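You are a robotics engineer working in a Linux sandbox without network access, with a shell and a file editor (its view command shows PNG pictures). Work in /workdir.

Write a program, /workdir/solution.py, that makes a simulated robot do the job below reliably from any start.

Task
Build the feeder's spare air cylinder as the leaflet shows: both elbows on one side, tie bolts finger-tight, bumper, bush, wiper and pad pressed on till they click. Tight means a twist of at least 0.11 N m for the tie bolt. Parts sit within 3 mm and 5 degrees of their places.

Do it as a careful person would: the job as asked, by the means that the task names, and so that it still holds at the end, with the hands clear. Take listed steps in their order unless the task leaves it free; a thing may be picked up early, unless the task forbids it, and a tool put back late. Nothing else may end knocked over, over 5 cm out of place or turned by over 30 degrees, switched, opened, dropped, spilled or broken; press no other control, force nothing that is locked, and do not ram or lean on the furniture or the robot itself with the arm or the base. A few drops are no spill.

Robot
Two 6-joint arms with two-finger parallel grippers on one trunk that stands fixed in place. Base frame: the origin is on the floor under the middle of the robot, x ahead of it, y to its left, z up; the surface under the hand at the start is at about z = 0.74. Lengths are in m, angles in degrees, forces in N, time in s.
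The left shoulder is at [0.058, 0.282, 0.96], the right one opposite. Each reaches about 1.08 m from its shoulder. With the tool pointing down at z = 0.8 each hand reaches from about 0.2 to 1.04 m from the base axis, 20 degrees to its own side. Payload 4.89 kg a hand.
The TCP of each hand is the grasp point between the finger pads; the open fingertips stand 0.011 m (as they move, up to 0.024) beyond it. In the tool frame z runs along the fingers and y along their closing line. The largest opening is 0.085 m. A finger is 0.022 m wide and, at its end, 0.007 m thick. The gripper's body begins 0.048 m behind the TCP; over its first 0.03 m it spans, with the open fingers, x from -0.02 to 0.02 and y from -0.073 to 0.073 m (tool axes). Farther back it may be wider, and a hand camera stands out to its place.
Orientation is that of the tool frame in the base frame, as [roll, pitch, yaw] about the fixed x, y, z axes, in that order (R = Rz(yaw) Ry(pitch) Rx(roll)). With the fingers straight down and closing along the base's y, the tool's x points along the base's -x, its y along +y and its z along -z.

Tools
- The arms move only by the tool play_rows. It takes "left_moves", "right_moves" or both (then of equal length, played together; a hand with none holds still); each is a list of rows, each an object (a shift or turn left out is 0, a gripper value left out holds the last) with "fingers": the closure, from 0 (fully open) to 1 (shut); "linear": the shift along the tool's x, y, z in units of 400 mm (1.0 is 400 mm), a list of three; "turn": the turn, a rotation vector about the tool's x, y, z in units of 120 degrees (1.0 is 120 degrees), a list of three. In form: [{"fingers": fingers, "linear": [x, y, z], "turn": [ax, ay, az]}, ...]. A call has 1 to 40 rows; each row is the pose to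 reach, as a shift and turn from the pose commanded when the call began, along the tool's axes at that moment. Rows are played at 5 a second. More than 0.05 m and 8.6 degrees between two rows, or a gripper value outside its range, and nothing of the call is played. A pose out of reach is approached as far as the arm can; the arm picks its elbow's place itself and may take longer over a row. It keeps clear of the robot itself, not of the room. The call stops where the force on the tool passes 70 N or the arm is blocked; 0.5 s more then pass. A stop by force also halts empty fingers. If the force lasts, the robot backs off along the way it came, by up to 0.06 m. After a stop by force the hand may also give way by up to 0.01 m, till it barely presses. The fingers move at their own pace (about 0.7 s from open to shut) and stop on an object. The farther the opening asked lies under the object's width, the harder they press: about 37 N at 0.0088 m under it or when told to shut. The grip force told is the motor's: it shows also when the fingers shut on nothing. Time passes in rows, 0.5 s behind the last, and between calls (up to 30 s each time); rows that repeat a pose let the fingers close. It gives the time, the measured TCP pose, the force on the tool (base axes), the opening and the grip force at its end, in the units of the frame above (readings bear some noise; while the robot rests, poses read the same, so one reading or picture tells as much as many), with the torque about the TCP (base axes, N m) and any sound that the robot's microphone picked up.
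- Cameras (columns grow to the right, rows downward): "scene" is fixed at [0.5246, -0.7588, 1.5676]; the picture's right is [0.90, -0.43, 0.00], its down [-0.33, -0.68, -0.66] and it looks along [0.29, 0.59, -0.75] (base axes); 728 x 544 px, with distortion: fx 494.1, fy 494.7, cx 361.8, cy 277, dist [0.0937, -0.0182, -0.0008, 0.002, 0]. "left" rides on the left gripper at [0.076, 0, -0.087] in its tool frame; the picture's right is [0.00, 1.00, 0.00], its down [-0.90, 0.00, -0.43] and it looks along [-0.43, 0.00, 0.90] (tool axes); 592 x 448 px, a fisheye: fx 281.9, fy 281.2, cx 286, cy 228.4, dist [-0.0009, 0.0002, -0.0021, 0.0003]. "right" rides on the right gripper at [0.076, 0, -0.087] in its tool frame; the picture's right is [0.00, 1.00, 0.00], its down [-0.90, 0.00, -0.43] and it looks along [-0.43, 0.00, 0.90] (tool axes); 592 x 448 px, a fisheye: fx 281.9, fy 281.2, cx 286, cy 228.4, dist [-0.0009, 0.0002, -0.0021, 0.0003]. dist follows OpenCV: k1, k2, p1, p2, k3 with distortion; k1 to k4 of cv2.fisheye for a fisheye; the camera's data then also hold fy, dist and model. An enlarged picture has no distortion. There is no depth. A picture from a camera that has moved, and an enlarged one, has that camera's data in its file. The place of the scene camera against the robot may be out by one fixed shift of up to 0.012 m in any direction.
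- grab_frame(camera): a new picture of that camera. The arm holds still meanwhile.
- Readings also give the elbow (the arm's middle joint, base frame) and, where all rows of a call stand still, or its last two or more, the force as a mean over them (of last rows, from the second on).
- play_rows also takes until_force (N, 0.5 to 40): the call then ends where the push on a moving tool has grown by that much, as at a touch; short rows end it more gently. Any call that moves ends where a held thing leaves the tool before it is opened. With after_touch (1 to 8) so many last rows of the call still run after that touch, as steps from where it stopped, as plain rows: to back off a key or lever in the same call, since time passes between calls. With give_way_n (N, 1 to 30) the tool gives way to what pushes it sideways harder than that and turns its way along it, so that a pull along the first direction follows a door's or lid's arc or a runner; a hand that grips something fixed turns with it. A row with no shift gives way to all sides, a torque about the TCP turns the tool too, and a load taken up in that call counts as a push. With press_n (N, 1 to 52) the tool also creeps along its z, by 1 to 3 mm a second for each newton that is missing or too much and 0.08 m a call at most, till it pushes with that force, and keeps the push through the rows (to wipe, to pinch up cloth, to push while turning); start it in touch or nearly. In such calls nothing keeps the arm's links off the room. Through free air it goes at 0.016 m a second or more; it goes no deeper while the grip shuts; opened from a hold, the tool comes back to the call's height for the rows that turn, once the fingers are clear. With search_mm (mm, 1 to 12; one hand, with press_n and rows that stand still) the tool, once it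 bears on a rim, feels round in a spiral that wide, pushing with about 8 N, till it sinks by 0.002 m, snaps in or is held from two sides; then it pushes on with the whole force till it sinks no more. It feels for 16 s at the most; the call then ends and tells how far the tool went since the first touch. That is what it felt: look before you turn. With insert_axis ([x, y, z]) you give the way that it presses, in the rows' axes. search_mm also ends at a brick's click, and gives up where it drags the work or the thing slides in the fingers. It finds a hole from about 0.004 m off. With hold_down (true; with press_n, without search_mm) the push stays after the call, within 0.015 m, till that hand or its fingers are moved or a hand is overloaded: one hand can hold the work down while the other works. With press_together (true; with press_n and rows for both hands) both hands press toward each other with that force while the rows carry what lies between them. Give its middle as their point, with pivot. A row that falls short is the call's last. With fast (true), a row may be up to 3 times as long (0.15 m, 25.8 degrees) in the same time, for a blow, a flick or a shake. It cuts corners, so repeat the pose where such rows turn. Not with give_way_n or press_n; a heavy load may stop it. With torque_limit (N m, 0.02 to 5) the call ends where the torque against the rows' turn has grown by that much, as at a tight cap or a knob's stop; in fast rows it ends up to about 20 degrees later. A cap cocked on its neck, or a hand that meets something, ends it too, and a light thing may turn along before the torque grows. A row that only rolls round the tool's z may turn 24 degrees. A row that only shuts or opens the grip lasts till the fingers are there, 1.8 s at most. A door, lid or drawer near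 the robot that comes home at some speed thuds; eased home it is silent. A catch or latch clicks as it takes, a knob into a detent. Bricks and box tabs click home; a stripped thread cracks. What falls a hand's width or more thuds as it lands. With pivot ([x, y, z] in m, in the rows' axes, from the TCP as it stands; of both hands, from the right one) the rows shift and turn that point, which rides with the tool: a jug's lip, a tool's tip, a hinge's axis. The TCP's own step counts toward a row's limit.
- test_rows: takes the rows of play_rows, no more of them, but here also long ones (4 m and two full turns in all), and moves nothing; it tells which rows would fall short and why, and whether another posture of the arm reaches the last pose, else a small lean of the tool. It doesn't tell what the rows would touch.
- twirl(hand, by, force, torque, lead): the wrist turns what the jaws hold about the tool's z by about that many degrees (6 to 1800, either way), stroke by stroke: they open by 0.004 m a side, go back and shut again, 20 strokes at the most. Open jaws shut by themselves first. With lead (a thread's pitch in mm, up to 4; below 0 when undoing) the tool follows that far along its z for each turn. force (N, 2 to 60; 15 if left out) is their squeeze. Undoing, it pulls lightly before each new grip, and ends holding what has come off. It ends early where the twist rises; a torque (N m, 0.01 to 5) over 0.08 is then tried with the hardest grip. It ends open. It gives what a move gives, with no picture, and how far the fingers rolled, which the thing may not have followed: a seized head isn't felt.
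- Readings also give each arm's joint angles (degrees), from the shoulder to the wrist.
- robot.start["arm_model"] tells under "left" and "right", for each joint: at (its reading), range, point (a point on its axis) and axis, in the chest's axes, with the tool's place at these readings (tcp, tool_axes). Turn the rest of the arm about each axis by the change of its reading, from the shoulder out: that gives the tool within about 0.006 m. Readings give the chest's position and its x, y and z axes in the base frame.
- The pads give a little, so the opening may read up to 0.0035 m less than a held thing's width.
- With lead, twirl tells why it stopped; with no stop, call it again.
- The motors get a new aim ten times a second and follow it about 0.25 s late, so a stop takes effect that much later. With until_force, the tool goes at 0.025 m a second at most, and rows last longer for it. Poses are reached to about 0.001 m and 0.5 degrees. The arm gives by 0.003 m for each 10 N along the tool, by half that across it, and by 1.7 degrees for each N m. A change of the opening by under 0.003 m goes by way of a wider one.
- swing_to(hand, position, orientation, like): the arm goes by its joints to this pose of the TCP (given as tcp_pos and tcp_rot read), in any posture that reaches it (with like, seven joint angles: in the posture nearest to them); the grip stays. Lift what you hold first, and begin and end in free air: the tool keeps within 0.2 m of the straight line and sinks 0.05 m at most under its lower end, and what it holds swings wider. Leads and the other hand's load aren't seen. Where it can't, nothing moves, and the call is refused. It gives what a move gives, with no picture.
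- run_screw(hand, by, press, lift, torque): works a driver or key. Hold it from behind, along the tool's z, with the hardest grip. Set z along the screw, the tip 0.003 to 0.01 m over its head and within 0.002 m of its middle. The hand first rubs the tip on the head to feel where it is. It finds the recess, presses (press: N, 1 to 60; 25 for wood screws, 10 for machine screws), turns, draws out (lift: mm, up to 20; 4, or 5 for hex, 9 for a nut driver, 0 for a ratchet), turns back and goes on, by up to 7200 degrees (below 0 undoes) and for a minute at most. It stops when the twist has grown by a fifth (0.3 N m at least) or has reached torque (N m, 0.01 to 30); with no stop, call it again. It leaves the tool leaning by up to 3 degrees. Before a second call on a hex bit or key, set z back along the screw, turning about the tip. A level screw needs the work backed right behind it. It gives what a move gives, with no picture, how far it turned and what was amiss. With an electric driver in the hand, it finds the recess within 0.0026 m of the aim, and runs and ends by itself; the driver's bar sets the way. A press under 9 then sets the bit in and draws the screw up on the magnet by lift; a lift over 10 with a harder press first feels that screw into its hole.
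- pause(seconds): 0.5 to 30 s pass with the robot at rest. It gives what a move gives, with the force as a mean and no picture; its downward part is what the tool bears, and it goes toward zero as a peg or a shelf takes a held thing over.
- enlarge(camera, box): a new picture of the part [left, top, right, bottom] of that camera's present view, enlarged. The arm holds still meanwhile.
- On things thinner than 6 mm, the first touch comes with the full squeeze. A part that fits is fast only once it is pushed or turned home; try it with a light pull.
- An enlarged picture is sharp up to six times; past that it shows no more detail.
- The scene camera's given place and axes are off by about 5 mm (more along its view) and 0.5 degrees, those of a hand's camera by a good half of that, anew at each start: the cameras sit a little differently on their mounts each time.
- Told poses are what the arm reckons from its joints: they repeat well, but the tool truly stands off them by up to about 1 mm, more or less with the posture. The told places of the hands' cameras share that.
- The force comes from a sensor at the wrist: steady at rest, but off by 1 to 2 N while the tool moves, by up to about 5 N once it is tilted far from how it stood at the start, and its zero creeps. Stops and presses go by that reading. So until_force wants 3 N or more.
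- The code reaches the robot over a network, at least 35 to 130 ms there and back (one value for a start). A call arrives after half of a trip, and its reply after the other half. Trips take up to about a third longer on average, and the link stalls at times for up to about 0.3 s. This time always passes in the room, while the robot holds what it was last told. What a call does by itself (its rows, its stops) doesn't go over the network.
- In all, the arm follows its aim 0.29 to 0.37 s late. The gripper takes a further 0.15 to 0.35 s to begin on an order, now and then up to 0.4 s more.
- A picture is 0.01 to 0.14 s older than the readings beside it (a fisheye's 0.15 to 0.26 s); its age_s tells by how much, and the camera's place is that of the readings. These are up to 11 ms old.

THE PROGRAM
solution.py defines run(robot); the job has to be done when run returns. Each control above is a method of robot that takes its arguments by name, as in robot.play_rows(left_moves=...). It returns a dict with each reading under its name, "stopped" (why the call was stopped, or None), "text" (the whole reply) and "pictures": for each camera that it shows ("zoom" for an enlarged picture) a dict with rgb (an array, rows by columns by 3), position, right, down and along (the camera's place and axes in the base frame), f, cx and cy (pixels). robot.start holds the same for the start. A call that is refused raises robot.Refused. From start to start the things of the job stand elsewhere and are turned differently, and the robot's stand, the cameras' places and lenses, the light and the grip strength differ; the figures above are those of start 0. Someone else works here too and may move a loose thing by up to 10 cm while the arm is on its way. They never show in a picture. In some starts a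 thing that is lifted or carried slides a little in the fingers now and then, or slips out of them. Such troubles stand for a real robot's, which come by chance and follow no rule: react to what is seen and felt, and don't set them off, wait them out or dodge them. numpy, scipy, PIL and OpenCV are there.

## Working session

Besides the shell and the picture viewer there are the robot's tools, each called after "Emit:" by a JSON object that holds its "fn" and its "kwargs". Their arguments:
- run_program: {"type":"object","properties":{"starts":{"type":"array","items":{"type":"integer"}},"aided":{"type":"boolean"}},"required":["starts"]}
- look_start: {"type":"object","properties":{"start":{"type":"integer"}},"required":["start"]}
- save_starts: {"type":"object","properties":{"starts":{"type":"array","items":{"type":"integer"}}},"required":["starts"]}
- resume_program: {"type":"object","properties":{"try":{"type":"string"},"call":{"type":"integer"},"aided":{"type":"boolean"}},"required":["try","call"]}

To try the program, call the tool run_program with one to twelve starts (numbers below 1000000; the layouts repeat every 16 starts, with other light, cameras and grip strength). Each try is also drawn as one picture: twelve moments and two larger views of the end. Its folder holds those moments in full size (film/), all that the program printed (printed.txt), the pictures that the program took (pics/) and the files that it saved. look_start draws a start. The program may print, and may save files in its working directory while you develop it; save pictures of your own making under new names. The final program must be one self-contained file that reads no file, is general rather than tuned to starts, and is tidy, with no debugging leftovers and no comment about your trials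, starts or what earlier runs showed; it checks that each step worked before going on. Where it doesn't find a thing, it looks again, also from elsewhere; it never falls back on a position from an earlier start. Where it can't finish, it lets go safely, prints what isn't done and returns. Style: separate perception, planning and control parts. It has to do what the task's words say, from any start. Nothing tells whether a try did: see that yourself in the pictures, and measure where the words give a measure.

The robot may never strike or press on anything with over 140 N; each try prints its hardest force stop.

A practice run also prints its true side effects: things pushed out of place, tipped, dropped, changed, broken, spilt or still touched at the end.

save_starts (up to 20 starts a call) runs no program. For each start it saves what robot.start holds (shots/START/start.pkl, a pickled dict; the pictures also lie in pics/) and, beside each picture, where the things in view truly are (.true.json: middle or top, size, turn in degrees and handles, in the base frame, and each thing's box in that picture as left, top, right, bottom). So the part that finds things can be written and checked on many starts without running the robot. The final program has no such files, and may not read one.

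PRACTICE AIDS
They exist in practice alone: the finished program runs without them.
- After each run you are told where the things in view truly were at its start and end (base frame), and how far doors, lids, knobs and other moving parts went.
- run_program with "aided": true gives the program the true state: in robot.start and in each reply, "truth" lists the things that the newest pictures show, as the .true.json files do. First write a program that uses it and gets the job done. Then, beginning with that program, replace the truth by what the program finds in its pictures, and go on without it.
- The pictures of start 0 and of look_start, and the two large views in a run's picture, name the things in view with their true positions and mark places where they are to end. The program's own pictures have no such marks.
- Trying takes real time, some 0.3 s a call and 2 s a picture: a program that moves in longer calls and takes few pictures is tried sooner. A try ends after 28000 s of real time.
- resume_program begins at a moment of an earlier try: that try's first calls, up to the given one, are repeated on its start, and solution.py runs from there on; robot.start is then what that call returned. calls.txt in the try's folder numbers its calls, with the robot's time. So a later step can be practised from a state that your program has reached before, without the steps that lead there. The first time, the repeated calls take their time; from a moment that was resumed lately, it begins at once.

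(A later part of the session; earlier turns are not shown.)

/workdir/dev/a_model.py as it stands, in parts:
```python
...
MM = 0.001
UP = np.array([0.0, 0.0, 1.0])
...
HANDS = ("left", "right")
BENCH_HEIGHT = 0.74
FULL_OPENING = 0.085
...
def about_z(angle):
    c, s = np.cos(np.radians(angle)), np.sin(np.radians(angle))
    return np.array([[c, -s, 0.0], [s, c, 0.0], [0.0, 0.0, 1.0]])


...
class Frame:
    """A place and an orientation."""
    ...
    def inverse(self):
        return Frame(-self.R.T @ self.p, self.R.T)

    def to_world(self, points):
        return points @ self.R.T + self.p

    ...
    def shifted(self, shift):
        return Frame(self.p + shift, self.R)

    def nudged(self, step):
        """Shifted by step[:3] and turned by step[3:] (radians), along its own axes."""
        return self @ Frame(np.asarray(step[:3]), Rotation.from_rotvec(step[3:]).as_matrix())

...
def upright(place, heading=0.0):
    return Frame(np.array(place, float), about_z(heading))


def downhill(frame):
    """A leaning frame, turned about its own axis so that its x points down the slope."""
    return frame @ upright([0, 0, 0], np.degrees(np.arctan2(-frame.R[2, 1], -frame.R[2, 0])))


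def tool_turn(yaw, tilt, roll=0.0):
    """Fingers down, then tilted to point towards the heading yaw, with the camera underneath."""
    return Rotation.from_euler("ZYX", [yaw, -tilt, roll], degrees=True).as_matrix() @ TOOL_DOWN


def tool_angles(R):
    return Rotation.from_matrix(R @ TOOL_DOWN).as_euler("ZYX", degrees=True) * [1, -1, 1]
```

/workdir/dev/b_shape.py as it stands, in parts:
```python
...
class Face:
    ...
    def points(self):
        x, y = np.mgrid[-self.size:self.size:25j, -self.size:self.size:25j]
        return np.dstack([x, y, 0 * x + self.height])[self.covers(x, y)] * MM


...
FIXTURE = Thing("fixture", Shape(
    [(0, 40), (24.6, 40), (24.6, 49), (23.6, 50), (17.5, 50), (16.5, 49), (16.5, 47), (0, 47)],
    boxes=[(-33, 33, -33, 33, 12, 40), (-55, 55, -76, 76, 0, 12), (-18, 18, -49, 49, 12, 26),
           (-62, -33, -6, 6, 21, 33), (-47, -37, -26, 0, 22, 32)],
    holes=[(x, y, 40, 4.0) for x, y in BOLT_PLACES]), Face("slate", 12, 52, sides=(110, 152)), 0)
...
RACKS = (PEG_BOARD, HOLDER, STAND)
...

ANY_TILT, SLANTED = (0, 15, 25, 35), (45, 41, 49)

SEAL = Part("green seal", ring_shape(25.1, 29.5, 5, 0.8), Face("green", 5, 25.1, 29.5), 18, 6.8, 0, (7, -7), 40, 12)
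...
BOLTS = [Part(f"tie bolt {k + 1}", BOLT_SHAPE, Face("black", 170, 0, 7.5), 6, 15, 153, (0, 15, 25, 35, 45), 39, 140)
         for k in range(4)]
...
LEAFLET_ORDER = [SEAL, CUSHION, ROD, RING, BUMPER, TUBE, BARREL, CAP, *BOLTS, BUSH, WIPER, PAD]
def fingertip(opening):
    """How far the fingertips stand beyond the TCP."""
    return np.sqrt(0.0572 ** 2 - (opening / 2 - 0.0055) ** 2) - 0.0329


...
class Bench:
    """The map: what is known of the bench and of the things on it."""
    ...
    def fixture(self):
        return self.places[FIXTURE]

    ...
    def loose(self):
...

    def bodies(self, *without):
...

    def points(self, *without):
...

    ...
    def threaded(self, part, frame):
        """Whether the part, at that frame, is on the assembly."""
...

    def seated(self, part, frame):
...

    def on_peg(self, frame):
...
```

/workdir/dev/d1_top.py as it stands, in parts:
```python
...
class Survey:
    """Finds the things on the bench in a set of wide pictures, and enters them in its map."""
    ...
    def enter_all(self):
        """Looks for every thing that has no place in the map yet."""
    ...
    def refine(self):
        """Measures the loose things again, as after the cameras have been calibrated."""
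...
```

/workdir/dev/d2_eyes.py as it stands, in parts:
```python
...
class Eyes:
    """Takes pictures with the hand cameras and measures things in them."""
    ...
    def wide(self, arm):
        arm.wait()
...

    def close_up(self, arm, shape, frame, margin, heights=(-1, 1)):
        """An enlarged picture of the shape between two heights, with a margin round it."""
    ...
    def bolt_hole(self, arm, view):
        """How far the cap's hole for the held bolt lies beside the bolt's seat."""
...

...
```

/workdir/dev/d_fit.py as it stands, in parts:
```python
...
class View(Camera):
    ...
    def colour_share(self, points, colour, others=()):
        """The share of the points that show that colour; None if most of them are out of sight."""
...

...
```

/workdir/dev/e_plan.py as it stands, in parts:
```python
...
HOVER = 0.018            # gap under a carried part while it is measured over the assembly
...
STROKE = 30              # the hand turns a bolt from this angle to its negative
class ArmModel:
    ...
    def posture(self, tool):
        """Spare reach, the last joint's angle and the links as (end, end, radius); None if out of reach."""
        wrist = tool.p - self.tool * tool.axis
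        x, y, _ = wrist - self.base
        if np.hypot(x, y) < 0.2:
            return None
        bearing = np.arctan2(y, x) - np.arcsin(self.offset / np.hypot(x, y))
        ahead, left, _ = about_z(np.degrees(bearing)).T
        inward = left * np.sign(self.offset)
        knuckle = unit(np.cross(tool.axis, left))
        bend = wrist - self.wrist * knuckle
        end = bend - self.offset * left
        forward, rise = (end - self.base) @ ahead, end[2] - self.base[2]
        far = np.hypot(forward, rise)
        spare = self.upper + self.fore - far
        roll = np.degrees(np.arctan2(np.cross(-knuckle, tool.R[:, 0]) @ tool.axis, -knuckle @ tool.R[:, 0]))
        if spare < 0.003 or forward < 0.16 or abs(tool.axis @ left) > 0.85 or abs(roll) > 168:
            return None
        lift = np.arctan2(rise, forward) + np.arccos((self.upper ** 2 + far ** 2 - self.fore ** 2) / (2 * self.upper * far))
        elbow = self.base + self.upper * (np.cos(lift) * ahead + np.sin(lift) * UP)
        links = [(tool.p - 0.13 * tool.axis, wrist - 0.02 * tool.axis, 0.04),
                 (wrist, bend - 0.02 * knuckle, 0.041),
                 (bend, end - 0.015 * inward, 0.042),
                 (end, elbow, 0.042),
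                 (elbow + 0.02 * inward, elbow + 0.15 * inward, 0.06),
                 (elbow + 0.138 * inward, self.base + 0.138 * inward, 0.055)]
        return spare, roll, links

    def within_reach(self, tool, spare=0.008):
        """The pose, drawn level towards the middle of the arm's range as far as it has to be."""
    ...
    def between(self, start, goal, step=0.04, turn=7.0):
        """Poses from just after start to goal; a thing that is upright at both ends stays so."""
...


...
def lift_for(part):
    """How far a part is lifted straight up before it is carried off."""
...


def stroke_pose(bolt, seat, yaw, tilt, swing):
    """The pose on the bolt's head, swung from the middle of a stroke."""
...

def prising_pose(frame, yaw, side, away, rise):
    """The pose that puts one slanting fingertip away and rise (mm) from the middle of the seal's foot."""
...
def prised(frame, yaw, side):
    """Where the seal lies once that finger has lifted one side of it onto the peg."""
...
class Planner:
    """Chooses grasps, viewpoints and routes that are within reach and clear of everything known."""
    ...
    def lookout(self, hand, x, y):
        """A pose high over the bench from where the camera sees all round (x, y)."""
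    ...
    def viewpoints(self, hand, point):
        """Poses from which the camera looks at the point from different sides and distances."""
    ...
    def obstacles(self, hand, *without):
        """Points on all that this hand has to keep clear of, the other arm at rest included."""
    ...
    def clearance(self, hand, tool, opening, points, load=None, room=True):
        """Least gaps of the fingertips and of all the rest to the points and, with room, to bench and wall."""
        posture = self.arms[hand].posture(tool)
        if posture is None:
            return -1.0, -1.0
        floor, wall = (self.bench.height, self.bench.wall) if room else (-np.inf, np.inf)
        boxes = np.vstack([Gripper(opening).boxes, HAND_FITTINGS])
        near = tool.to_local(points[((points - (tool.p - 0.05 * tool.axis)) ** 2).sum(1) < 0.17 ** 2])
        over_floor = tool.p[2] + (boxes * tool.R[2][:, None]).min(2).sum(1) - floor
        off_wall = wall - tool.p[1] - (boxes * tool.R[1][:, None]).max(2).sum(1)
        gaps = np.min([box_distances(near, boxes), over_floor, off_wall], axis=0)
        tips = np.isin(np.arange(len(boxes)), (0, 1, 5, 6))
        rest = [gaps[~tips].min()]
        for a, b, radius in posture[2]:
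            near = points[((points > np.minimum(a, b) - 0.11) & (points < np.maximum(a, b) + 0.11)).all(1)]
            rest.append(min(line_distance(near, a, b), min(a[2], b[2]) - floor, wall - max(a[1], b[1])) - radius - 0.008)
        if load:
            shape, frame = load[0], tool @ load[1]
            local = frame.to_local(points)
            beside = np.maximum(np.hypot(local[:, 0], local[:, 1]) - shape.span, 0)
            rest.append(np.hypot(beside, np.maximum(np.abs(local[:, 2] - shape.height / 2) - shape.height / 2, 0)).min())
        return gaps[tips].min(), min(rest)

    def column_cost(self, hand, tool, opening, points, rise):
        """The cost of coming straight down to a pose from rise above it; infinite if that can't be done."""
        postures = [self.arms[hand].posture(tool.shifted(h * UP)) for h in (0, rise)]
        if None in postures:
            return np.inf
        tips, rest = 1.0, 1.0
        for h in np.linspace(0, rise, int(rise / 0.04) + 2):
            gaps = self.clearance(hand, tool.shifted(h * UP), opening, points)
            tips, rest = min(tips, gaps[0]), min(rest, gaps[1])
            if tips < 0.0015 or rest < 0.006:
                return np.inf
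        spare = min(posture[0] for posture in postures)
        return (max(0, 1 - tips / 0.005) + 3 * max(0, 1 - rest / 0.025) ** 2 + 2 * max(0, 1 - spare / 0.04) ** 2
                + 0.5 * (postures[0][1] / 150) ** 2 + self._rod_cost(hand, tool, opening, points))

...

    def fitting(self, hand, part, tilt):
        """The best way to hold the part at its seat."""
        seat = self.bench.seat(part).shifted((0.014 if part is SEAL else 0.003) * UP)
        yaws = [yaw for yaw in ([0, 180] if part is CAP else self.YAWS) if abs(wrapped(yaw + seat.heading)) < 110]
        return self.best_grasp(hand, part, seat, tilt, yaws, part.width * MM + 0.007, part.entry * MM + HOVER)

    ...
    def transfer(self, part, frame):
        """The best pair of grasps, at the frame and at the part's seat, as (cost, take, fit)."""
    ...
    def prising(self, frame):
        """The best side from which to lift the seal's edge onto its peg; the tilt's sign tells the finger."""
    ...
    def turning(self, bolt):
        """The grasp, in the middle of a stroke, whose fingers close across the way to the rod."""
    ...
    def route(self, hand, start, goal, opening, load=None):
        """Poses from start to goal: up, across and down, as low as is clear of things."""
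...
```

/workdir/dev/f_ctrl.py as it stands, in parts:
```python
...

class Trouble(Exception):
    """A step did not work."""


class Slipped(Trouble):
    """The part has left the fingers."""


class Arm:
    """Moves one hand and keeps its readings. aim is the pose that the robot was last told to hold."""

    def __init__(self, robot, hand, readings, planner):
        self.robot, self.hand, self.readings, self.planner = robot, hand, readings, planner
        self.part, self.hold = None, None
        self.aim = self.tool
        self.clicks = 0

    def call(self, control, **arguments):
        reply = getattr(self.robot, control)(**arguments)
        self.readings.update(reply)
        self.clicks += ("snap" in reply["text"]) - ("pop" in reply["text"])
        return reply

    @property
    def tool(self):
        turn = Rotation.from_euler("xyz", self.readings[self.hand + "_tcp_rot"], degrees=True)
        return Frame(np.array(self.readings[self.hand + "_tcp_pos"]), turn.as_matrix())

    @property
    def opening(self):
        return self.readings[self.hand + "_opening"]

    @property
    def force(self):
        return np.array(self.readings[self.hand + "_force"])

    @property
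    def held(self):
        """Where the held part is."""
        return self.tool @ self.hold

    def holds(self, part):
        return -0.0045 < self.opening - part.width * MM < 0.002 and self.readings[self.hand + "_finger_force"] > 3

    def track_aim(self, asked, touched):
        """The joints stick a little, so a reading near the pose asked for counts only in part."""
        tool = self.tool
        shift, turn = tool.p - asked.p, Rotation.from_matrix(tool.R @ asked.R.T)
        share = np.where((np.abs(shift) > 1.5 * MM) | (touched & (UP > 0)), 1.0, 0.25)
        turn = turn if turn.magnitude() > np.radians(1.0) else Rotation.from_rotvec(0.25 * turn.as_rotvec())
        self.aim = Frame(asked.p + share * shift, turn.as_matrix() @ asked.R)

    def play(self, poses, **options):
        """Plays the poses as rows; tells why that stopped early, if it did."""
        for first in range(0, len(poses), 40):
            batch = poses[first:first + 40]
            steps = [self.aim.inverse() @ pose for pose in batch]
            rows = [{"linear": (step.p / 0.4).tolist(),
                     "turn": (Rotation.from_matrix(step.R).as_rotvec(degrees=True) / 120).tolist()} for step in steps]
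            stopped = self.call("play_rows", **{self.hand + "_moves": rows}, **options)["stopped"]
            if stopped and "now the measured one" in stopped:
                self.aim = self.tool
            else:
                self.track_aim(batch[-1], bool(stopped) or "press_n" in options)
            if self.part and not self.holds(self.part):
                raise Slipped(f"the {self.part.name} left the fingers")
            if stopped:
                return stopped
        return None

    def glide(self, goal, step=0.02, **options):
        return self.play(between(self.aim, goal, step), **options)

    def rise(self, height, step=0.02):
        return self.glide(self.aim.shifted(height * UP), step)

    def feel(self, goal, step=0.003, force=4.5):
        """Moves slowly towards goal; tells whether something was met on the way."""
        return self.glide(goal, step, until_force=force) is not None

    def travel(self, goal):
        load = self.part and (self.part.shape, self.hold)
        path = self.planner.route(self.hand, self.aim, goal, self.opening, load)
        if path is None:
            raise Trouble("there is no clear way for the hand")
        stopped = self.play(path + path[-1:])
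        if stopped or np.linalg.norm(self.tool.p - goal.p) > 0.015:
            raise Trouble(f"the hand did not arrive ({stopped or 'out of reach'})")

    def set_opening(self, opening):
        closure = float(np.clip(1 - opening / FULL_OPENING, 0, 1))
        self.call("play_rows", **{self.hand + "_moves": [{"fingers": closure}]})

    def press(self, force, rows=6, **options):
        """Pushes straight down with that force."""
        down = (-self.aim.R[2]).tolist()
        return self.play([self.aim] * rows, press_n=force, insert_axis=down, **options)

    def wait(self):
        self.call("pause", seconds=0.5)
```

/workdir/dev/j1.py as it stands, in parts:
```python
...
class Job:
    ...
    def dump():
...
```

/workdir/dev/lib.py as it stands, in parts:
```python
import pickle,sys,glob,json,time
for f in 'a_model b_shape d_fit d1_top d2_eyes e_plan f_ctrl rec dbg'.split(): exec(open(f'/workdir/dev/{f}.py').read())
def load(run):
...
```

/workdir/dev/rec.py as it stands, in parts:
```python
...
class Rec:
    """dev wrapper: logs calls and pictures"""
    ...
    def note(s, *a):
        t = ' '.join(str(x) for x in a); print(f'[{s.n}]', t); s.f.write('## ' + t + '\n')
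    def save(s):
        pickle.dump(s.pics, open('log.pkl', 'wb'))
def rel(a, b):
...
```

```bash
cd /workdir/dev && python3 - <<'E'
s=open('e_plan.py').read()
s=s.replace('''(tool.p - 0.13 * tool.axis, wrist - 0.02 * tool.axis, 0.04),
                 (wrist, bend - 0.02 * knuckle, 0.041),
                 (bend, end - 0.015 * inward, 0.042),
                 (end, elbow, 0.042),
                 (elbow + 0.02 * inward, elbow + 0.15 * inward, 0.06),
                 (elbow + 0.138 * inward, self.base + 0.138 * inward, 0.055)]''','''(tool.p - 0.13 * tool.axis, wrist - 0.02 * tool.axis, 0.042),
                 (wrist, bend - 0.02 * knuckle, 0.047),
                 (bend, end - 0.015 * inward, 0.05),
                 (end, elbow, 0.052),
                 (elbow + 0.02 * inward, elbow + 0.15 * inward, 0.07),
                 (elbow + 0.138 * inward, self.base + 0.138 * inward, 0.065)]''')
s=s.replace(" - radius - 0.008)"," - radius)")
s=s.replace("rest < 0.006:","rest < 0.004:")
s=s.replace("3 * max(0, 1 - rest / 0.025) ** 2 + 2 * max(0, 1 - spare / 0.04) ** 2\n                + 0.5","3 * max(0, 1 - rest / 0.025) ** 2 + 6 * max(0, 1 - rest / 0.008)\n                + 2 * max(0, 1 - spare / 0.04) ** 2 + 0.5")
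open('e_plan.py','w').write(s)
s=open('b_shape.py').read()
s=s.replace("ANY_TILT, SLANTED = (0, 15, 25, 35), (45, 41, 49)","ANY_TILT, SLANTED = (0, 15, 25, 35, 5, -3, -8), (45, 41, 49)")
open('b_shape.py','w').write(s)

s=open('f_ctrl.py').read()
s=s[:s.index("class Arm:")]+'''class Arm:
    """Moves one hand and keeps its readings. aim is the pose that the robot was last told to hold."""

    def __init__(self, robot, hand, readings, planner):
        self.robot, self.hand, self.readings, self.planner = robot, hand, readings, planner
        self.model = planner.arms[hand]
        self.part, self.hold = None, None
        self.aim = self.tool
        self.clicks = 0

    def call(self, control, **arguments):
        try:
            reply = getattr(self.robot, control)(**arguments)
        except self.robot.Refused as refusal:
            self.aim = self.tool
            raise Trouble(f"a move was refused ({refusal})") from refusal
        self.readings.update(reply)
        self.clicks += reply["text"].count("snap") - reply["text"].count("pop")
        return reply

    def reading(self, name):
        return self.readings[f"{self.hand}_{name}"]

    @property
    def tool(self):
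        turn = Rotation.from_euler("xyz", self.reading("tcp_rot"), degrees=True)
        return Frame(np.array(self.reading("tcp_pos")), turn.as_matrix())

    @property
    def opening(self):
        return self.reading("opening")

    @property
    def held(self):
        """Where the held part is."""
        return self.tool @ self.hold

    def holds(self, part):
        return -0.0045 < self.opening - part.width * MM < 0.002 and self.reading("finger_force") > 3

    def track_aim(self, asked, touched):
        """The joints stick a little, so a reading near the pose asked for counts only in part."""
        tool = self.tool
        shift, turn = tool.p - asked.p, Rotation.from_matrix(tool.R @ asked.R.T)
        share = np.where((np.abs(shift) > 1.5 * MM) | (touched & (UP > 0)), 1.0, 0.25)
        turn = turn if turn.magnitude() > np.radians(1.0) else Rotation.from_rotvec(0.25 * turn.as_rotvec())
        self.aim = Frame(asked.p + share * shift, turn.as_matrix() @ asked.R)

    def play(self, poses, **options):
        """Plays the poses as rows; tells why that stopped early, if it did."""
        poses = [pose for a, b in zip([self.aim] + poses, poses) for pose in self.model.between(a, b, 0.045, 8)]
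        for first in range(0, len(poses), 40):
            batch = poses[first:first + 40]
            steps = [self.aim.inverse() @ pose for pose in batch]
            rows = [{"linear": (step.p / 0.4).tolist(),
                     "turn": (Rotation.from_matrix(step.R).as_rotvec(degrees=True) / 120).tolist()} for step in steps]
            stopped = self.call("play_rows", **{self.hand + "_moves": rows}, **options)["stopped"]
            if stopped and "now the measured one" in stopped:
                self.aim = self.tool
            else:
                self.track_aim(batch[-1], bool(stopped) or "press_n" in options)
            if self.part and not self.holds(self.part):
                raise Trouble(f"the {self.part.name} left the fingers")
            if stopped:
                return stopped
        return None

    def glide(self, goal, step=0.02, **options):
        return self.play(self.model.between(self.aim, goal, step), **options)

    def rise(self, height, step=0.02):
        """Goes straight up, as far as the arm reaches."""
        poses = self.model.between(self.aim, self.aim.shifted(height * UP), step)
        return self.play([pose for pose in poses if self.model.posture(pose)])

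    def feel(self, goal, step=0.004, force=4.5):
        """Moves slowly towards goal; tells whether something was met on the way."""
        return self.glide(goal, step, until_force=force) is not None

    def travel(self, goal):
        """Goes by a clear way to the goal, or as near to it as the arm reaches."""
        goal, load = self.model.within_reach(goal, 0.004), self.part and (self.part.shape, self.hold)
        path = goal and self.planner.route(self.hand, self.aim, goal, self.opening, load)
        if path is None:
            raise Trouble("there is no clear way for the hand")
        stopped = self.play(path + path[-1:])
        if stopped or np.linalg.norm(self.tool.p - goal.p) > 0.015:
            raise Trouble(f"the hand did not arrive ({stopped or 'out of reach'})")

    def set_opening(self, opening):
        closure = float(np.clip(1 - opening / FULL_OPENING, 0, 1))
        self.call("play_rows", **{self.hand + "_moves": [{"fingers": closure}]})

    def press(self, force, rows=6):
        """Pushes straight down with that force."""
        self.play([self.aim] * rows, press_n=force, insert_axis=(-self.aim.R[2]).tolist())

    def wait(self):
        self.call("pause", seconds=0.5)


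def ring_of(radius, count):
    return [radius * about_z(360 * k / count)[:, 0] for k in range(count)]


class Hand(Arm):
    """The handiwork that the job needs."""

    PECKS = ring_of(1.2 * MM, 6) + ring_of(2.4 * MM, 10)
    PRISING_PATH = [(30, -3.5), (27, -3.5), (27, -3.5), (26, -1.5), (25, 0.5), (24, 2.5), (22, 3.5), (20, 3.5),
                    (20, 3.5), (26, 3.5), (26, 12), (26, 25)]

    def prise(self, frame, way):
        """Slides a fingertip under the seal and pushes that side of it up onto its peg."""
        def pose(away, rise):
            return prising_pose(frame, way.yaw, np.sign(way.tilt), away, rise)

        self.glide(pose(34, 20))
        self.feel(pose(34, -3.5))
        self.play([pose(away, rise) for away, rise in self.PRISING_PATH])

    def grip(self, part, frame, grasp):
        """Comes down on the part from right above it and shuts the fingers."""
        goal = grasp.tool(part, frame)
        self.glide(goal.shifted((part.shape.height - part.grip * MM + 0.008) * frame.axis))
        if part is SEAL:
            self.glide(goal.shifted(0.005 * UP))
            self.feel(goal.shifted(-0.006 * UP), 0.001, 3)
        elif self.feel(goal) and self.tool.p[2] > goal.p[2] + 0.003:
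            raise Trouble(f"the fingers met something on the way to the {part.name}")
        self.set_opening(0)
        if not self.holds(part):
            self.set_opening(grasp.opening)
            raise Trouble(f"the fingers did not get the {part.name}")
        hold = self.tool.inverse() @ frame
        if part is not SEAL:
            hold = hold.shifted([0, -hold.to_world(part.grip * MM * UP)[1], 0])
        self.part, self.hold, self.clicks = part, hold, 0

    def let_go(self):
        part, self.part = self.part, None
        self.set_opening(part.width * MM + 0.008)

    def carrying(self, frame):
        """The tool's pose that puts the held part at the frame."""
        return frame @ self.hold.inverse()

    def height_over(self, seat):
        return (self.held.p[2] - seat.p[2]) / MM

    def peck(self, seat, offset, start, end):
        """Lowers the held part, offset beside its seat, between two heights (mm) or till it bears."""
        def pose(height):
            return self.carrying(seat.shifted(offset + height * MM * UP))

        light = self.part is SEAL or self.part in BOLTS
        self.glide(pose(start))
        for _ in range(4):
            if not self.feel(pose(end), 0.005, 4 if light else 7) or light or self.clicked():
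                break
            met = self.height_over(seat)
            self.press(10)
            if self.height_over(seat) > met - 1.5:
                break
        return self.height_over(seat)

    def lower(self, seat, offset, depth, home):
        """Lowers the held part towards depth (mm over its seat) till it is under home; feels round where it sticks."""
        stuck = self.peck(seat, offset, min(self.height_over(seat), self.part.entry + 4), depth)
        pecks = list(self.PECKS)
        while stuck > home and not self.clicked():
            if not pecks:
                return False
            beside = offset + pecks.pop(0)
            self.rise(0.003)
            height = self.peck(seat, beside, stuck + 3, depth)
            if height < max(stuck - 2.5, home):
                stuck, offset, pecks = height, beside, list(self.PECKS)
        return True

    def clicked(self):
        return self.part.clicks and self.clicks > 0

    def press_home(self):
        """Presses harder and harder till the part clicks."""
        for force in (10, 14, 19, 25, 32):
            if not self.clicked():
                self.press(force)
        return self.clicked()

    def tamp(self, pose, opening, force):
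        """Presses on something with the tips of the fingers, which end at the pose."""
        self.set_opening(opening)
        self.travel(pose.shifted(0.02 * UP))
        if self.feel(pose.shifted(-0.002 * UP), 0.003):
            self.press(force, 10)
        self.rise(0.03)

    def tighten(self, bolt, seat, grasp, strokes):
        """Turns the bolt stroke by stroke; tells whether it has borne the twist that is wanted."""
        def pose(swing):
            return stroke_pose(bolt, seat, grasp.yaw, grasp.tilt, swing)

        over = self.model.within_reach(pose(0).shifted(0.02 * UP), 0.004)
        self.set_opening(grasp.opening + 0.008)
        self.travel(over)
        if self.feel(pose(0)) and self.tool.p[2] > pose(0).p[2] + 0.003:
            raise Trouble(f"the fingers met something on the way to {bolt.name}")
        self.set_opening(grasp.opening)
        firm, tight = 0, False
        while strokes and firm < (3 if tight else 6):
            strokes -= 1
            self.glide(pose(STROKE))
            self.set_opening(0)
            if not self.holds(bolt):
                self.set_opening(grasp.opening)
                raise Trouble(f"the fingers did not get {bolt.name}")
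            slack = self.reading("torque")[2]
            stopped = self.glide(pose(-STROKE), torque_limit=TWIST + 0.03 * tight)
            tight = tight or "torque" in (stopped or "")
            firm = firm + 1 if stopped or self.reading("torque")[2] - slack > 0.06 else 0
            self.set_opening(grasp.opening)
        self.glide(pose(0))
        self.glide(over)
        return tight
'''
s=s.replace('''class Slipped(Trouble):
    """The part has left the fingers."""


''','')
s=s.replace('''class Trouble(Exception):''','''TWIST = 0.135            # N m: the 0.11 that makes a bolt tight, and a margin for the sensor


class Trouble(Exception):''')
open('f_ctrl.py','w').write(s)
E
cat > g_job.py <<'E'


# ======================================================================================
# The job
# ======================================================================================

class Job:
    """Takes the leaflet's steps in order, and checks each before going on."""

    ATTEMPTS = 7
    SURVEY_SPOTS = {"left": [(0.58, 0.3), (0.88, 0.3), (0.88, 0.0)], "right": [(0.58, -0.36), (0.88, -0.36), (0.58, -0.02)]}

    def __init__(self, robot):
        self.bench = Bench(BENCH_HEIGHT)
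        self.planner = Planner(robot.start, self.bench)
        self.eyes = Eyes(robot, self.bench)
        readings = dict(robot.start)
        self.hands = {hand: Hand(robot, hand, readings, self.planner) for hand in HANDS}
        self.surveys = 0
        self.unfinished = []

    def park(self, hand):
        rest = self.planner.rest(hand)
        if np.linalg.norm(self.hands[hand].tool.p - rest.p) > 0.02:
            self.hands[hand].travel(rest)

    def use(self, hand):
        """That hand, with the other one out of its way."""
        self.park(HANDS[1 - HANDS.index(hand)])
        return self.hands[hand]

    # ---- finding things

    def survey(self):
        """Maps the loose things anew, each time from slightly different spots."""
        shift = about_z(130 * self.surveys)[:2, 0] * (0.06 if self.surveys else 0.0)
        self.surveys += 1
        views = []
        for hand, spots in self.SURVEY_SPOTS.items():
            arm = self.use(hand)
            for spot in spots:
                arm.travel(self.planner.lookout(hand, *(spot + shift)))
                if arm.opening < 0.08:
                    arm.set_opening(FULL_OPENING)
                views.append(self.eyes.wide(arm))
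        before = {thing: self.bench.places.pop(thing) for thing in self.bench.loose()}
        survey = Survey(views, self.bench)
        survey.enter_all()
        self.bench.places = {**{thing: frame for thing, frame in before.items() if thing not in BOLTS}, **self.bench.places}
        return survey

    def prepare(self):
        """Maps the bench and calibrates both cameras on the fixture."""
        for hand, arm in self.hands.items():
            arm.glide(self.planner.rest(hand), 0.04)
        survey = self.survey()
        while self.surveys < 3 and not all(thing in self.bench.places for thing in (FIXTURE, *RACKS, *LEAFLET_ORDER)):
            survey = self.survey()
        if FIXTURE not in self.bench.places:
            raise Trouble("the fixture was not found")
        sightings = [self.calibrate(self.use(hand)) for hand in HANDS]
        self.bench.places[FIXTURE] = Frame(np.mean([sighting.frame.p for sighting in sightings], axis=0),
                                           Rotation.from_matrix([s.frame.R for s in sightings]).mean().as_matrix())
        for view in survey.views:
            view.frame = view.frame.nudged(self.eyes.mounts[view.hand])
        survey.refine()

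    def calibrate(self, arm):
        for _ in range(3):
            views = []
            for pose in self.planner.viewpoints(arm.hand, self.bench.fixture.p + 0.04 * UP):
                arm.travel(pose)
                views.append(self.eyes.close_up(arm, FIXTURE.shape, self.bench.fixture, 0.016, (0.035, 1)))
            sighting = self.eyes.calibrate(arm.hand, views)
            if sighting.support > 0.5:
                self.bench.places[FIXTURE] = sighting.frame
                return sighting
        raise Trouble("the fixture could not be measured")

    def locate(self, part):
        """Makes sure from above that the part, and what stands round it, are where the map has them."""
        if part in self.bench.places:
            x, y, _ = self.bench.places[part].p
            arm = self.use("left" if y > 0 else "right")
            arm.travel(self.planner.lookout(arm.hand, x - 0.02, y))
            gone = self.eyes.missing(self.eyes.wide(arm))
            if not gone:
                return
            for thing in gone:
                del self.bench.places[thing]
        self.survey()
        if part not in self.bench.places:
            raise Trouble(f"the {part.name} was not found")

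    def sight(self, arm, part):
        """Measures the part from just above it."""
        sighting = self.eyes.standing(arm, part)
        if sighting.support < 0.5:
            del self.bench.places[part]
            raise Trouble(f"the {part.name} is not where it was")
        leaning_seal = part is SEAL and sighting.frame.lean > 4
        self.bench.places[part] = downhill(sighting.frame) if leaning_seal else sighting.frame
        return self.bench.places[part]

    # ---- fetching a part

    def prise_seal(self):
        """The seal sits too close round its peg to be gripped till one side of it is lifted."""
        way = self.planner.prising(self.bench.places[SEAL])
        if way is None:
            raise Trouble("there is no room to get at the seal")
        arm, side = self.use(way.hand), np.sign(way.tilt)
        arm.set_opening(way.opening)
        arm.travel(prising_pose(self.bench.places[SEAL], way.yaw, side, 34, 30))
        frame = self.sight(arm, SEAL)
        if self.bench.on_peg(frame):
            self.bench.places[SEAL] = prised(frame, way.yaw, side)
            arm.prise(frame, way)

    def take(self, part, grasp):
        """Grips the part and, unless it is on the assembly already, lifts it clear."""
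        arm, planned = self.use(grasp.hand), grasp.tool(part, self.bench.places[part])
        arm.set_opening(grasp.opening)
        arm.travel(planned.shifted((part.shape.height - part.grip * MM + 0.028) * UP))
        frame = self.sight(arm, part)
        turned = np.degrees(Rotation.from_matrix(planned.R.T @ grasp.tool(part, frame).R).magnitude())
        if turned > 20 or (part is SEAL and self.bench.on_peg(frame)) or not self.planner.still_clear(part, frame, grasp):
            raise Trouble(f"the {part.name} does not lie as expected")
        arm.grip(part, frame, grasp)
        del self.bench.places[part]
        self.origin = frame
        if part is SEAL or not self.bench.threaded(part, frame):
            arm.glide(arm.aim.shifted(lift_for(part) * (frame.axis if part in BOLTS else UP)), 0.01)
        return arm

    def set_down(self, arm, pose):
        part = arm.part
        arm.travel(pose.shifted(lift_for(part) * UP))
        arm.feel(pose.shifted(-0.004 * UP), 0.003, 7)
        self.bench.places[part] = arm.held
        arm.let_go()
        arm.rise(part.shape.height - part.grip * MM + 0.028)

    def fetch(self, part):
        """Takes the part in a way that lets it be fitted; gives the hand and the seat, turned to suit."""
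        if part not in self.bench.places or not self.bench.threaded(part, self.bench.places[part]):
            self.locate(part)
        if part is SEAL and self.bench.on_peg(self.bench.places[part]):
            self.prise_seal()
        _, take, fit = self.planner.transfer(part, self.bench.places[part])
        if take is None:
            detour = self.planner.detour(part, self.bench.places[part])
            if detour is None:
                raise Trouble(f"there is no room to take the {part.name}")
            first, put, spot = detour
            self.set_down(self.take(part, first), put.tool(part, spot))
            _, take, fit = self.planner.transfer(part, self.bench.places[part])
            if take is None:
                raise Trouble(f"there is still no room to take the {part.name}")
        return self.take(part, take), self.bench.seat(part) @ upright([0, 0, 0], fit.yaw - take.yaw)

    # ---- fitting a part

    def regauge(self, arm):
        """Measures how the part sits in the fingers."""
        sighting, view = self.eyes.in_hand(arm)
        if sighting.support > 0.7:
            arm.hold = arm.tool.inverse() @ sighting.frame
        return view

    def insert(self, arm, seat):
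        """Brings the held part down to its seat."""
        part = arm.part
        for fresh in (not self.bench.threaded(part, arm.held), True):
            offset = np.zeros(3)
            if fresh:
                arm.travel(arm.carrying(seat.shifted((part.entry * MM + HOVER) * UP)))
                view = self.regauge(arm)
                if part in BOLTS and not arm.lower(seat, self.eyes.bolt_hole(arm, view), part.entry - 8, part.entry - 4):
                    continue
            if arm.lower(seat, offset, -4, 13 if part is SEAL else 4 if part.clicks else 2.2):
                if not part.clicks or arm.press_home():
                    return
        raise Trouble(f"the {part.name} does not go home")

    def tamp_seal(self, arm):
        yaw, opening = tool_angles(arm.aim.R)[0], 0.052
        place = self.bench.seat(SEAL).p + (SEAL.shape.height + fingertip(opening)) * UP
        for turn in (0, -90 * np.sign(yaw or 1)):
            arm.tamp(Frame(place, tool_turn(yaw + turn, 0)), opening, 6)

    def confirm(self, arm, part):
        """Looks whether the part that was let go sits on its seat."""
        sighting = self.eyes.at_seat(arm, part)
        if part is SEAL and self.bench.threaded(part, sighting.frame) and not self.bench.seated(part, sighting.frame):
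            self.tamp_seal(arm)
            sighting = self.eyes.at_seat(arm, part)
        if sighting.support < 0.3:
            del self.bench.places[part]
            raise Trouble(f"the {part.name} is not on the assembly")
        if sighting.support > 0.6 and not self.bench.seated(part, sighting.frame):
            self.bench.places[part] = sighting.frame
            raise Trouble(f"the {part.name} does not sit right")
        if part.clicks and arm.clicks < 1:
            raise Trouble(f"the {part.name} has come loose")

    def attempt(self, part):
        arm, seat = self.fetch(part)
        self.insert(arm, seat)
        self.bench.places[part] = self.bench.seat(part)
        arm.let_go()
        arm.rise(part.shape.height - part.grip * MM + 0.022)
        self.confirm(arm, part)
        self.bench.fitted.append(part)

    def free_hands(self):
        """Puts down what a hand still holds, notes where a lost part may be, and draws the fingers off."""
        for arm in self.hands.values():
            part = arm.part
            if part and arm.holds(part):
                self.set_down(arm, arm.carrying(self.origin))
            elif part:
                for frame in (self.origin, self.bench.seat(part)):
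                    if np.linalg.norm((arm.held.p - frame.p)[:2]) < 0.012:
                        self.bench.places[part] = frame
                arm.let_go()

    def fit(self, part):
        for _ in range(self.ATTEMPTS):
            try:
                self.free_hands()
                return self.attempt(part)
            except Trouble as trouble:
                print(f"Trying again: {trouble}.")
        raise Trouble(f"the {part.name} could not be fitted")

    def tighten(self, bolt, strokes):
        grasp = self.planner.turning(bolt)
        if grasp is None:
            raise Trouble(f"no hand can turn {bolt.name}")
        return self.use(grasp.hand).tighten(bolt, self.bench.seat(bolt), grasp, strokes)

    def tighten_all(self):
        """Tightens the bolts crosswise; one that does not bite is set in anew."""
        for bolt in BOLTS:
            if not self.tighten(bolt, 38):
                self.unfinished.append(f"{bolt.name} is not tight")

    def build(self):
        self.prepare()
        for part in LEAFLET_ORDER:
            self.fit(part)
            if part is BOLTS[-1]:
                self.tighten_all()

    def leave(self):
        self.free_hands()
        for hand in HANDS:
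            self.park(hand)


def run(robot):
    job = Job(robot)
    for stage in (job.build, job.leave):
        try:
            stage()
        except Trouble as trouble:
            print(f"Stopped: {trouble}.")
    undone = [f"the {part.name} is not fitted" for part in LEAFLET_ORDER if part not in job.bench.fitted] + job.unfinished
    print("Not done: " + "; ".join(undone) + "." if undone else "The cylinder is built.")
E
python3 - <<'E'
s=open('/workdir/dev/e_plan.py').read()
s=s.replace('''    def fitting(self''','''    def still_clear(self, part, frame, grasp):
        """Whether a chosen grasp keeps off other things now that the part has been measured."""
        tool = grasp.tool(part, frame).shifted(0.004 * UP)
        return min(self.clearance(grasp.hand, tool, grasp.opening, self.obstacles(grasp.hand, part))) > 0.001

    def fitting(self''')
open('/workdir/dev/e_plan.py','w').write(s)
E
cat > spy.py <<'E'


# ---- dev logging
def _spy():
    global run
    real_run = run
    R = []
    def note(*a): R[0].note(*a)
    def wrap(cls, name, after):
        f = getattr(cls, name)
        def g(s, *a, **k):
            pre = after(s, None, None, *a) if after.__name__.startswith('pre_') else None
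            r = f(s, *a, **k)
            after(s, pre if pre is not None else True, r, *a)
            return r
        setattr(cls, name, g)
    def tr(name):
        return [(t['centre'], t['foot_top_z'][0], t['tilt']) for t in R[0].last.get('truth') or [] if t['name'] in name and 'bolt' not in name]
    def snap(s, kind, arm, part=None):
        b = s.bench
        R[0].pics[-1].setdefault('ctx', dict(kind=kind, part=part and part.name, mounts={h: m.copy() for h, m in s.mounts.items()}, places={t.name: (f.p, f.R) for t, f in b.places.items()}, fitted=[p.name for p in b.fitted], hold=arm and arm.part and (arm.hold.p, arm.hold.R)))
    def standing(s, pre, r, arm, part): snap(s, 'standing', arm, part); note(' seen', part.name, arm.hand[0], tool_angles(arm.tool.R).round(), rel(r.frame, s.bench.places[part]), round(r.support, 2), *tr(part.name))
    def in_hand(s, pre, r, arm): snap(s, 'in_hand', arm, arm.part); note(' hand', tool_angles(arm.tool.R).round(), rel(r[0].frame, arm.held), round(r[0].support, 2))
    def at_seat(s, pre, r, arm, part): snap(s, 'at_seat', arm, part); note(' placed', rel(r.frame, s.bench.seat(part)), round(r.support, 2), 'clicks', arm.clicks, *tr(part.name))
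    def hole(s, pre, r, arm, view): note(' hole', r * 1000)
    def calib(s, pre, r, hand, views): note('calib', hand, len(views), s.mounts[hand] * 1000, r.frame.p * 1000, round(r.frame.heading, 2), round(r.support, 2))
    def missing(s, pre, r, view):
        snap(s, 'missing', None)
        if r: note(' GONE', [(t.name, [view.colour_share(s.bench.places[t].to_world(t.face.points()), c, s.bench.bodies(t)) for c in (t.face.colour, 'teal')]) for t in r])
    def peck(s, pre, r, seat, offset, a, b): note('  peck', offset[:2] * 1000, rel(s.held, seat), s.reading('force'), s.clicks)
    def pre_tighten(s, pre, r, bolt, seat, grasp, n):
        if pre is None: return R[0].n
        note(' tighten', bolt.name, grasp.hand[0], r, 'calls', R[0].n - pre)
    def pre_survey(s, pre, r):
        if pre is None: return dict(s.bench.places)
        b = s.bench
        note('survey', 'missing', [t.name for t in (FIXTURE, *RACKS, *LEAFLET_ORDER) if t not in b.places], 'changed', [(t.name, f.p.round(3).tolist()) for t, f in b.places.items() if pre and (t not in pre or np.linalg.norm(pre[t].p - f.p) > 0.006)])
        pickle.dump(dict(edges=b.edges, clutter=b.clutter, places={t.name: (f.p, f.R) for t, f in b.places.items()}), open('map.pkl' if s.surveys == 1 else f'map{s.surveys}.pkl', 'wb'))
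    for cls, name, f in ((Eyes, 'standing', standing), (Eyes, 'in_hand', in_hand), (Eyes, 'at_seat', at_seat), (Eyes, 'bolt_hole', hole), (Eyes, 'calibrate', calib), (Eyes, 'missing', missing), (Hand, 'peck', peck), (Hand, 'tighten', pre_tighten), (Job, 'survey', pre_survey)): wrap(cls, name, f)
    def run(robot):
        import builtins
        R.append(Rec(robot)); t0 = time.time()
        try: real_run(R[0])
        except Exception: print(traceback.format_exc())
        R[0].grab_frame(camera='scene'); R[0].save(); print('calls', R[0].n, 'real', round(time.time() - t0), 'cpu', round(time.process_time()))
_spy()
E
python3 - <<'E'
s=open('/workdir/dev/rec.py').read()
s=s.replace("print(f'[{s.n}]', t); s.f.write('## ' + t + '\\n')","s.f.write(f'## [{s.n}] ' + t + '\\n'); s.f.flush()")
open('/workdir/dev/rec.py','w').write(s)
s=open('/workdir/dev/spy.py').read()
s=s.replace("        import builtins\n","        import builtins\n        globals()['print'] = lambda *a: (builtins.print(f'[{R[0].n}]', *a), note('PRINT', *a))\n")
open('/workdir/dev/spy.py','w').write(s)
E
cat > mk.sh <<'E'
#!/bin/bash
# mk.sh [dev files...]
cd /workdir/dev
cat a_model.py b_shape.py d_fit.py d1_top.py d2_eyes.py e_plan.py f_ctrl.py g_job.py "$@" > ../solution.py
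python3 -m py_compile ../solution.py; python3 -m pyflakes ../solution.py 2>/dev/null | head
E
sed -i "s/f_ctrl rec dbg/f_ctrl g_job rec dbg/" lib.py
./mk.sh rec.py spy.py; python3 t6.py 1 027_start2[01] | cut -c1-200
```

```text
21 24 views [6, 6]; prise 45 -7 0.1; seal l7 0.5/0.0; cushion r0 3.6/0.0; rod l25 0.0/0.0; ring l45 0.0/0.2; bumper l45 0.0/0.3; tube l45 0.7/1.0; barrel r45 0.0/0.2; cap r45 0.3/0.3; 1 l0 0.1/1.1; 2 
```

Emit:
{"fn": "run_program", "kwargs": {"starts": [27,28,29,31], "aided": true}}

```text
start 27: the program ran to its end; ended at 2019 s after 1035 calls; force stops 0; side effects: none; picture: runs/028_start27/film.png
truly, at the start (base frame, m): green seal middle [0.635, 0.371, 0.76], turned -94.0 degrees; black cushion middle [0.488, -0.026, 0.746], turned -112.0 degrees; piston rod middle [0.748, -0.037, 0.833], turned -94.0 degrees; brown sensing ring middle [0.629, 0.291, 0.762], turned -94.0 degrees; white stop tube middle [0.513, 0.294, 0.751], turned -148.0 degrees; barrel middle [0.505, -0.117, 0.795], turned -73.0 degrees; front cap middle [0.689, -0.415, 0.761], turned 16.0 degrees; orange bumper middle [0.623, 0.221, 0.762], turned -94.0 degrees; flanged bush middle [0.603, -0.228, 0.754], turned 31.0 degrees; blue wiper middle [0.619, 0.162, 0.762], turned -94.0 degrees; red pusher pad middle [0.45, -0.28, 0.751], turned 6.0 degrees; tie bolt middle [0.712, -0.192, 0.831], turned -56.0 degrees; tie bolt middle [0.737, -0.23, 0.831], turned -56.0 degrees; tie bolt middle [0.762, -0.267, 0.831], turned -56.0 degrees; tie bolt middle [0.788, -0.304, 0.831], turned -56.0 degrees; peg board middle [0.627, 0.271, 0.751], turned -94.0 degrees
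truly, at the end (base frame, m): green seal middle [0.625, -0.04, 0.782], turned -165.0 degrees; piston rod middle [0.625, -0.04, 0.883], turned -79.0 degrees; barrel middle [0.625, -0.039, 0.84], turned -70.0 degrees; front cap middle [0.61, -0.04, 0.91], turned -90.0 degrees; flanged bush middle [0.625, -0.04, 0.926], turned 30.0 degrees; blue wiper middle [0.625, -0.04, 0.944], turned -83.0 degrees; red pusher pad middle [0.625, -0.04, 0.978], turned 37.0 degrees; tie bolt middle [0.649, -0.016, 0.86], turned -13.0 degrees; tie bolt middle [0.601, -0.064, 0.86], turned 8.0 degrees; tie bolt middle [0.649, -0.064, 0.86], turned -118.0 degrees; tie bolt middle [0.601, -0.016, 0.86], turned -118.0 degrees; peg board middle [0.627, 0.271, 0.751], turned -94.0 degrees
[365] Trying again: the tie bolt 3 left the fingers.
[939] Trying again: the flanged bush does not sit right.
[955] Trying again: the hand did not arrive (out of reach).
[999] Trying again: the blue wiper has come loose.
[1034] The cylinder is built.
[1035] calls 1035 real 1827 cpu 197

start 28: the program ran to its end; ended at 818 s after 387 calls; force stops 0; side effects: none; picture: runs/028_start28/film.png
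truly, at the start (base frame, m): green seal middle [0.703, 0.335, 0.76], turned -112.0 degrees; black cushion middle [0.886, -0.071, 0.746], turned 105.0 degrees; piston rod middle [0.945, 0.064, 0.833], turned -7.0 degrees; brown sensing ring middle [0.673, 0.261, 0.762], turned -112.0 degrees; white stop tube middle [0.809, 0.313, 0.751], turned 29.0 degrees; barrel middle [0.72, -0.171, 0.795], turned -73.0 degrees; front cap middle [0.748, -0.3, 0.761], turned 5.0 degrees; orange bumper middle [0.647, 0.196, 0.762], turned -112.0 degrees; flanged bush middle [0.675, -0.444, 0.754], turned -126.0 degrees; blue wiper middle [0.625, 0.14, 0.762], turned -112.0 degrees; red pusher pad middle [0.823, -0.46, 0.751], turned 102.0 degrees; tie bolt middle [0.908, -0.217, 0.831], turned -83.0 degrees; tie bolt middle [0.914, -0.262, 0.831], turned -83.0 degrees; tie bolt middle [0.919, -0.306, 0.831], turned -83.0 degrees; tie bolt middle [0.925, -0.351, 0.831], turned -83.0 degrees; peg board middle [0.666, 0.243, 0.751], turned -112.0 degrees
truly, at the end (base frame, m): green seal middle [0.775, -0.04, 0.782], turned 161.0 degrees; piston rod middle [0.775, -0.04, 0.883], turned -22.0 degrees; barrel middle [0.775, -0.04, 0.84], turned -74.0 degrees; front cap middle [0.761, -0.039, 0.91], turned -90.0 degrees; flanged bush middle [0.675, -0.444, 0.754], turned -126.0 degrees; blue wiper middle [0.625, 0.141, 0.762], turned -112.0 degrees; red pusher pad middle [0.823, -0.46, 0.751], turned 102.0 degrees; tie bolt middle [0.908, -0.217, 0.831], turned -83.0 degrees; tie bolt middle [0.914, -0.262, 0.831], turned -83.0 degrees; tie bolt middle [0.919, -0.306, 0.831], turned -83.0 degrees; tie bolt middle [0.925, -0.351, 0.831], turned -83.0 degrees
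[264] Trying again: the front cap is not on the assembly.
[285] Trying again: the front cap was not found.
[305] Trying again: the front cap was not found.
[325] Trying again: the front cap was not found.
[345] Trying again: the front cap was not found.
[365] Trying again: the front cap was not found.
[385] Trying again: the front cap was not found.
[385] Stopped: the front cap could not be fitted.
[386] Not done: the front cap is not fitted; the tie bolt 1 is not fitted; the tie bolt 2 is not fitted; the tie bolt 3 is not fitted; the tie bolt 4 is not fitted; the flanged bush is not fitted; the blue wiper is not fitted; the red pusher pad is not fitted.
[387] calls 387 real 805 cpu 195

start 29: the program ran to its end; ended at 2560 s after 1286 calls; force stops 0; side effects: none; picture: runs/028_start29/film.png
truly, at the start (base frame, m): green seal middle [0.622, 0.469, 0.76], turned -91.0 degrees; black cushion middle [0.822, -0.156, 0.746], turned 60.0 degrees; piston rod middle [0.785, 0.446, 0.833], turned 75.0 degrees; brown sensing ring middle [0.621, 0.389, 0.762], turned -91.0 degrees; white stop tube middle [0.483, 0.349, 0.751], turned -27.0 degrees; barrel middle [0.565, -0.08, 0.795], turned -78.0 degrees; front cap middle [0.598, -0.305, 0.761], turned -53.0 degrees; orange bumper middle [0.62, 0.319, 0.762], turned -91.0 degrees; flanged bush middle [0.59, -0.191, 0.754], turned 0.0 degrees; blue wiper middle [0.619, 0.259, 0.762], turned -91.0 degrees; red pusher pad middle [0.796, -0.306, 0.751], turned 4.0 degrees; tie bolt middle [0.724, -0.078, 0.831], turned -85.0 degrees; tie bolt middle [0.728, -0.123, 0.831], turned -85.0 degrees; tie bolt middle [0.731, -0.168, 0.831], turned -85.0 degrees; tie bolt middle [0.735, -0.213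, 0.831], turned -85.0 degrees; bolt holder middle [0.728, -0.144, 0.765], turned -85.0 degrees
truly, at the end (base frame, m): green seal middle [0.625, 0.06, 0.782], turned 12.0 degrees; piston rod middle [0.625, 0.06, 0.883], turned 67.0 degrees; barrel middle [0.625, 0.06, 0.84], turned -75.0 degrees; front cap middle [0.61, 0.061, 0.91], turned -90.0 degrees; flanged bush middle [0.624, 0.061, 0.926], turned -15.0 degrees; blue wiper middle [0.624, 0.061, 0.944], turned -91.0 degrees; red pusher pad middle [0.625, 0.06, 0.978], turned 75.0 degrees; tie bolt middle [0.649, 0.084, 0.86], turned -128.0 degrees; tie bolt middle [0.601, 0.036, 0.86], turned -59.0 degrees; tie bolt middle [0.649, 0.036, 0.86], turned -168.0 degrees; tie bolt middle [0.601, 0.084, 0.86], turned -147.0 degrees; peg board middle [0.622, 0.369, 0.751], turned -91.0 degrees
[71] Trying again: there is no clear way for the hand.
[350] Trying again: the tie bolt 1 left the fingers.
[383] Trying again: the tie bolt 1 left the fingers.
[1194] Trying again: the hand did not arrive (out of reach).
[1285] Not done: tie bolt 1 is not tight; tie bolt 2 is not tight; tie bolt 3 is not tight; tie bolt 4 is not tight.
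[1286] calls 1286 real 2453 cpu 240

start 31: the program ran to its end; ended at 844 s after 384 calls; force stops 0; side effects: none; picture: runs/028_start31/film.png
truly, at the start (base frame, m): green seal middle [0.668, 0.335, 0.76], turned -87.0 degrees; black cushion middle [0.846, 0.108, 0.746], turned 168.0 degrees; piston rod middle [1.047, 0.278, 0.833], turned -124.0 degrees; brown sensing ring middle [0.672, 0.255, 0.762], turned -87.0 degrees; white stop tube middle [0.88, 0.285, 0.751], turned 173.0 degrees; barrel middle [0.943, -0.058, 0.795], turned -40.0 degrees; front cap middle [0.718, -0.022, 0.761], turned -160.0 degrees; orange bumper middle [0.676, 0.185, 0.762], turned -87.0 degrees; flanged bush middle [0.98, -0.244, 0.754], turned -163.0 degrees; blue wiper middle [0.68, 0.125, 0.762], turned -87.0 degrees; red pusher pad middle [0.991, -0.359, 0.751], turned 110.0 degrees; tie bolt middle [0.901, -0.161, 0.831], turned -92.0 degrees; tie bolt middle [0.9, -0.206, 0.831], turned -92.0 degrees; tie bolt middle [0.899, -0.251, 0.831], turned -92.0 degrees; tie bolt middle [0.897, -0.296, 0.831], turned -92.0 degrees; peg board middle [0.674, 0.235, 0.751], turned -87.0 degrees
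truly, at the end (base frame, m): green seal middle [0.825, -0.04, 0.782], turned -88.0 degrees; piston rod middle [0.825, -0.04, 0.883], turned -125.0 degrees; white stop tube middle [0.825, -0.04, 0.842], turned 174.0 degrees; barrel middle [0.825, -0.04, 0.84], turned 24.0 degrees; front cap middle [0.718, -0.022, 0.761], turned -160.0 degrees; orange bumper middle [0.825, -0.04, 0.827], turned -87.0 degrees; flanged bush middle [0.98, -0.244, 0.754], turned -163.0 degrees; blue wiper middle [0.68, 0.126, 0.762], turned -87.0 degrees; red pusher pad middle [0.991, -0.359, 0.751], turned 110.0 degrees; tie bolt middle [0.901, -0.161, 0.831], turned -92.0 degrees; tie bolt middle [0.9, -0.206, 0.831], turned -92.0 degrees; tie bolt middle [0.899, -0.251, 0.831], turned -92.0 degrees; tie bolt middle [0.897, -0.296, 0.831], turned -92.0 degrees
[284] Trying again: there is no room to take the front cap.
[307] Trying again: there is no room to take the front cap.
[330] Trying again: there is no room to take the front cap.
[353] Trying again: there is no room to take the front cap.
[376] Trying again: there is no room to take the front cap.
[379] Trying again: there is no room to take the front cap.
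[382] Trying again: there is no room to take the front cap.
[382] Stopped: the front cap could not be fitted.
[383] Not done: the front cap is not fitted; the tie bolt 1 is not fitted; the tie bolt 2 is not fitted; the tie bolt 3 is not fitted; the tie bolt 4 is not fitted; the flanged bush is not fitted; the blue wiper is not fitted; the red pusher pad is not fitted.
[384] calls 384 real 833 cpu 209
```

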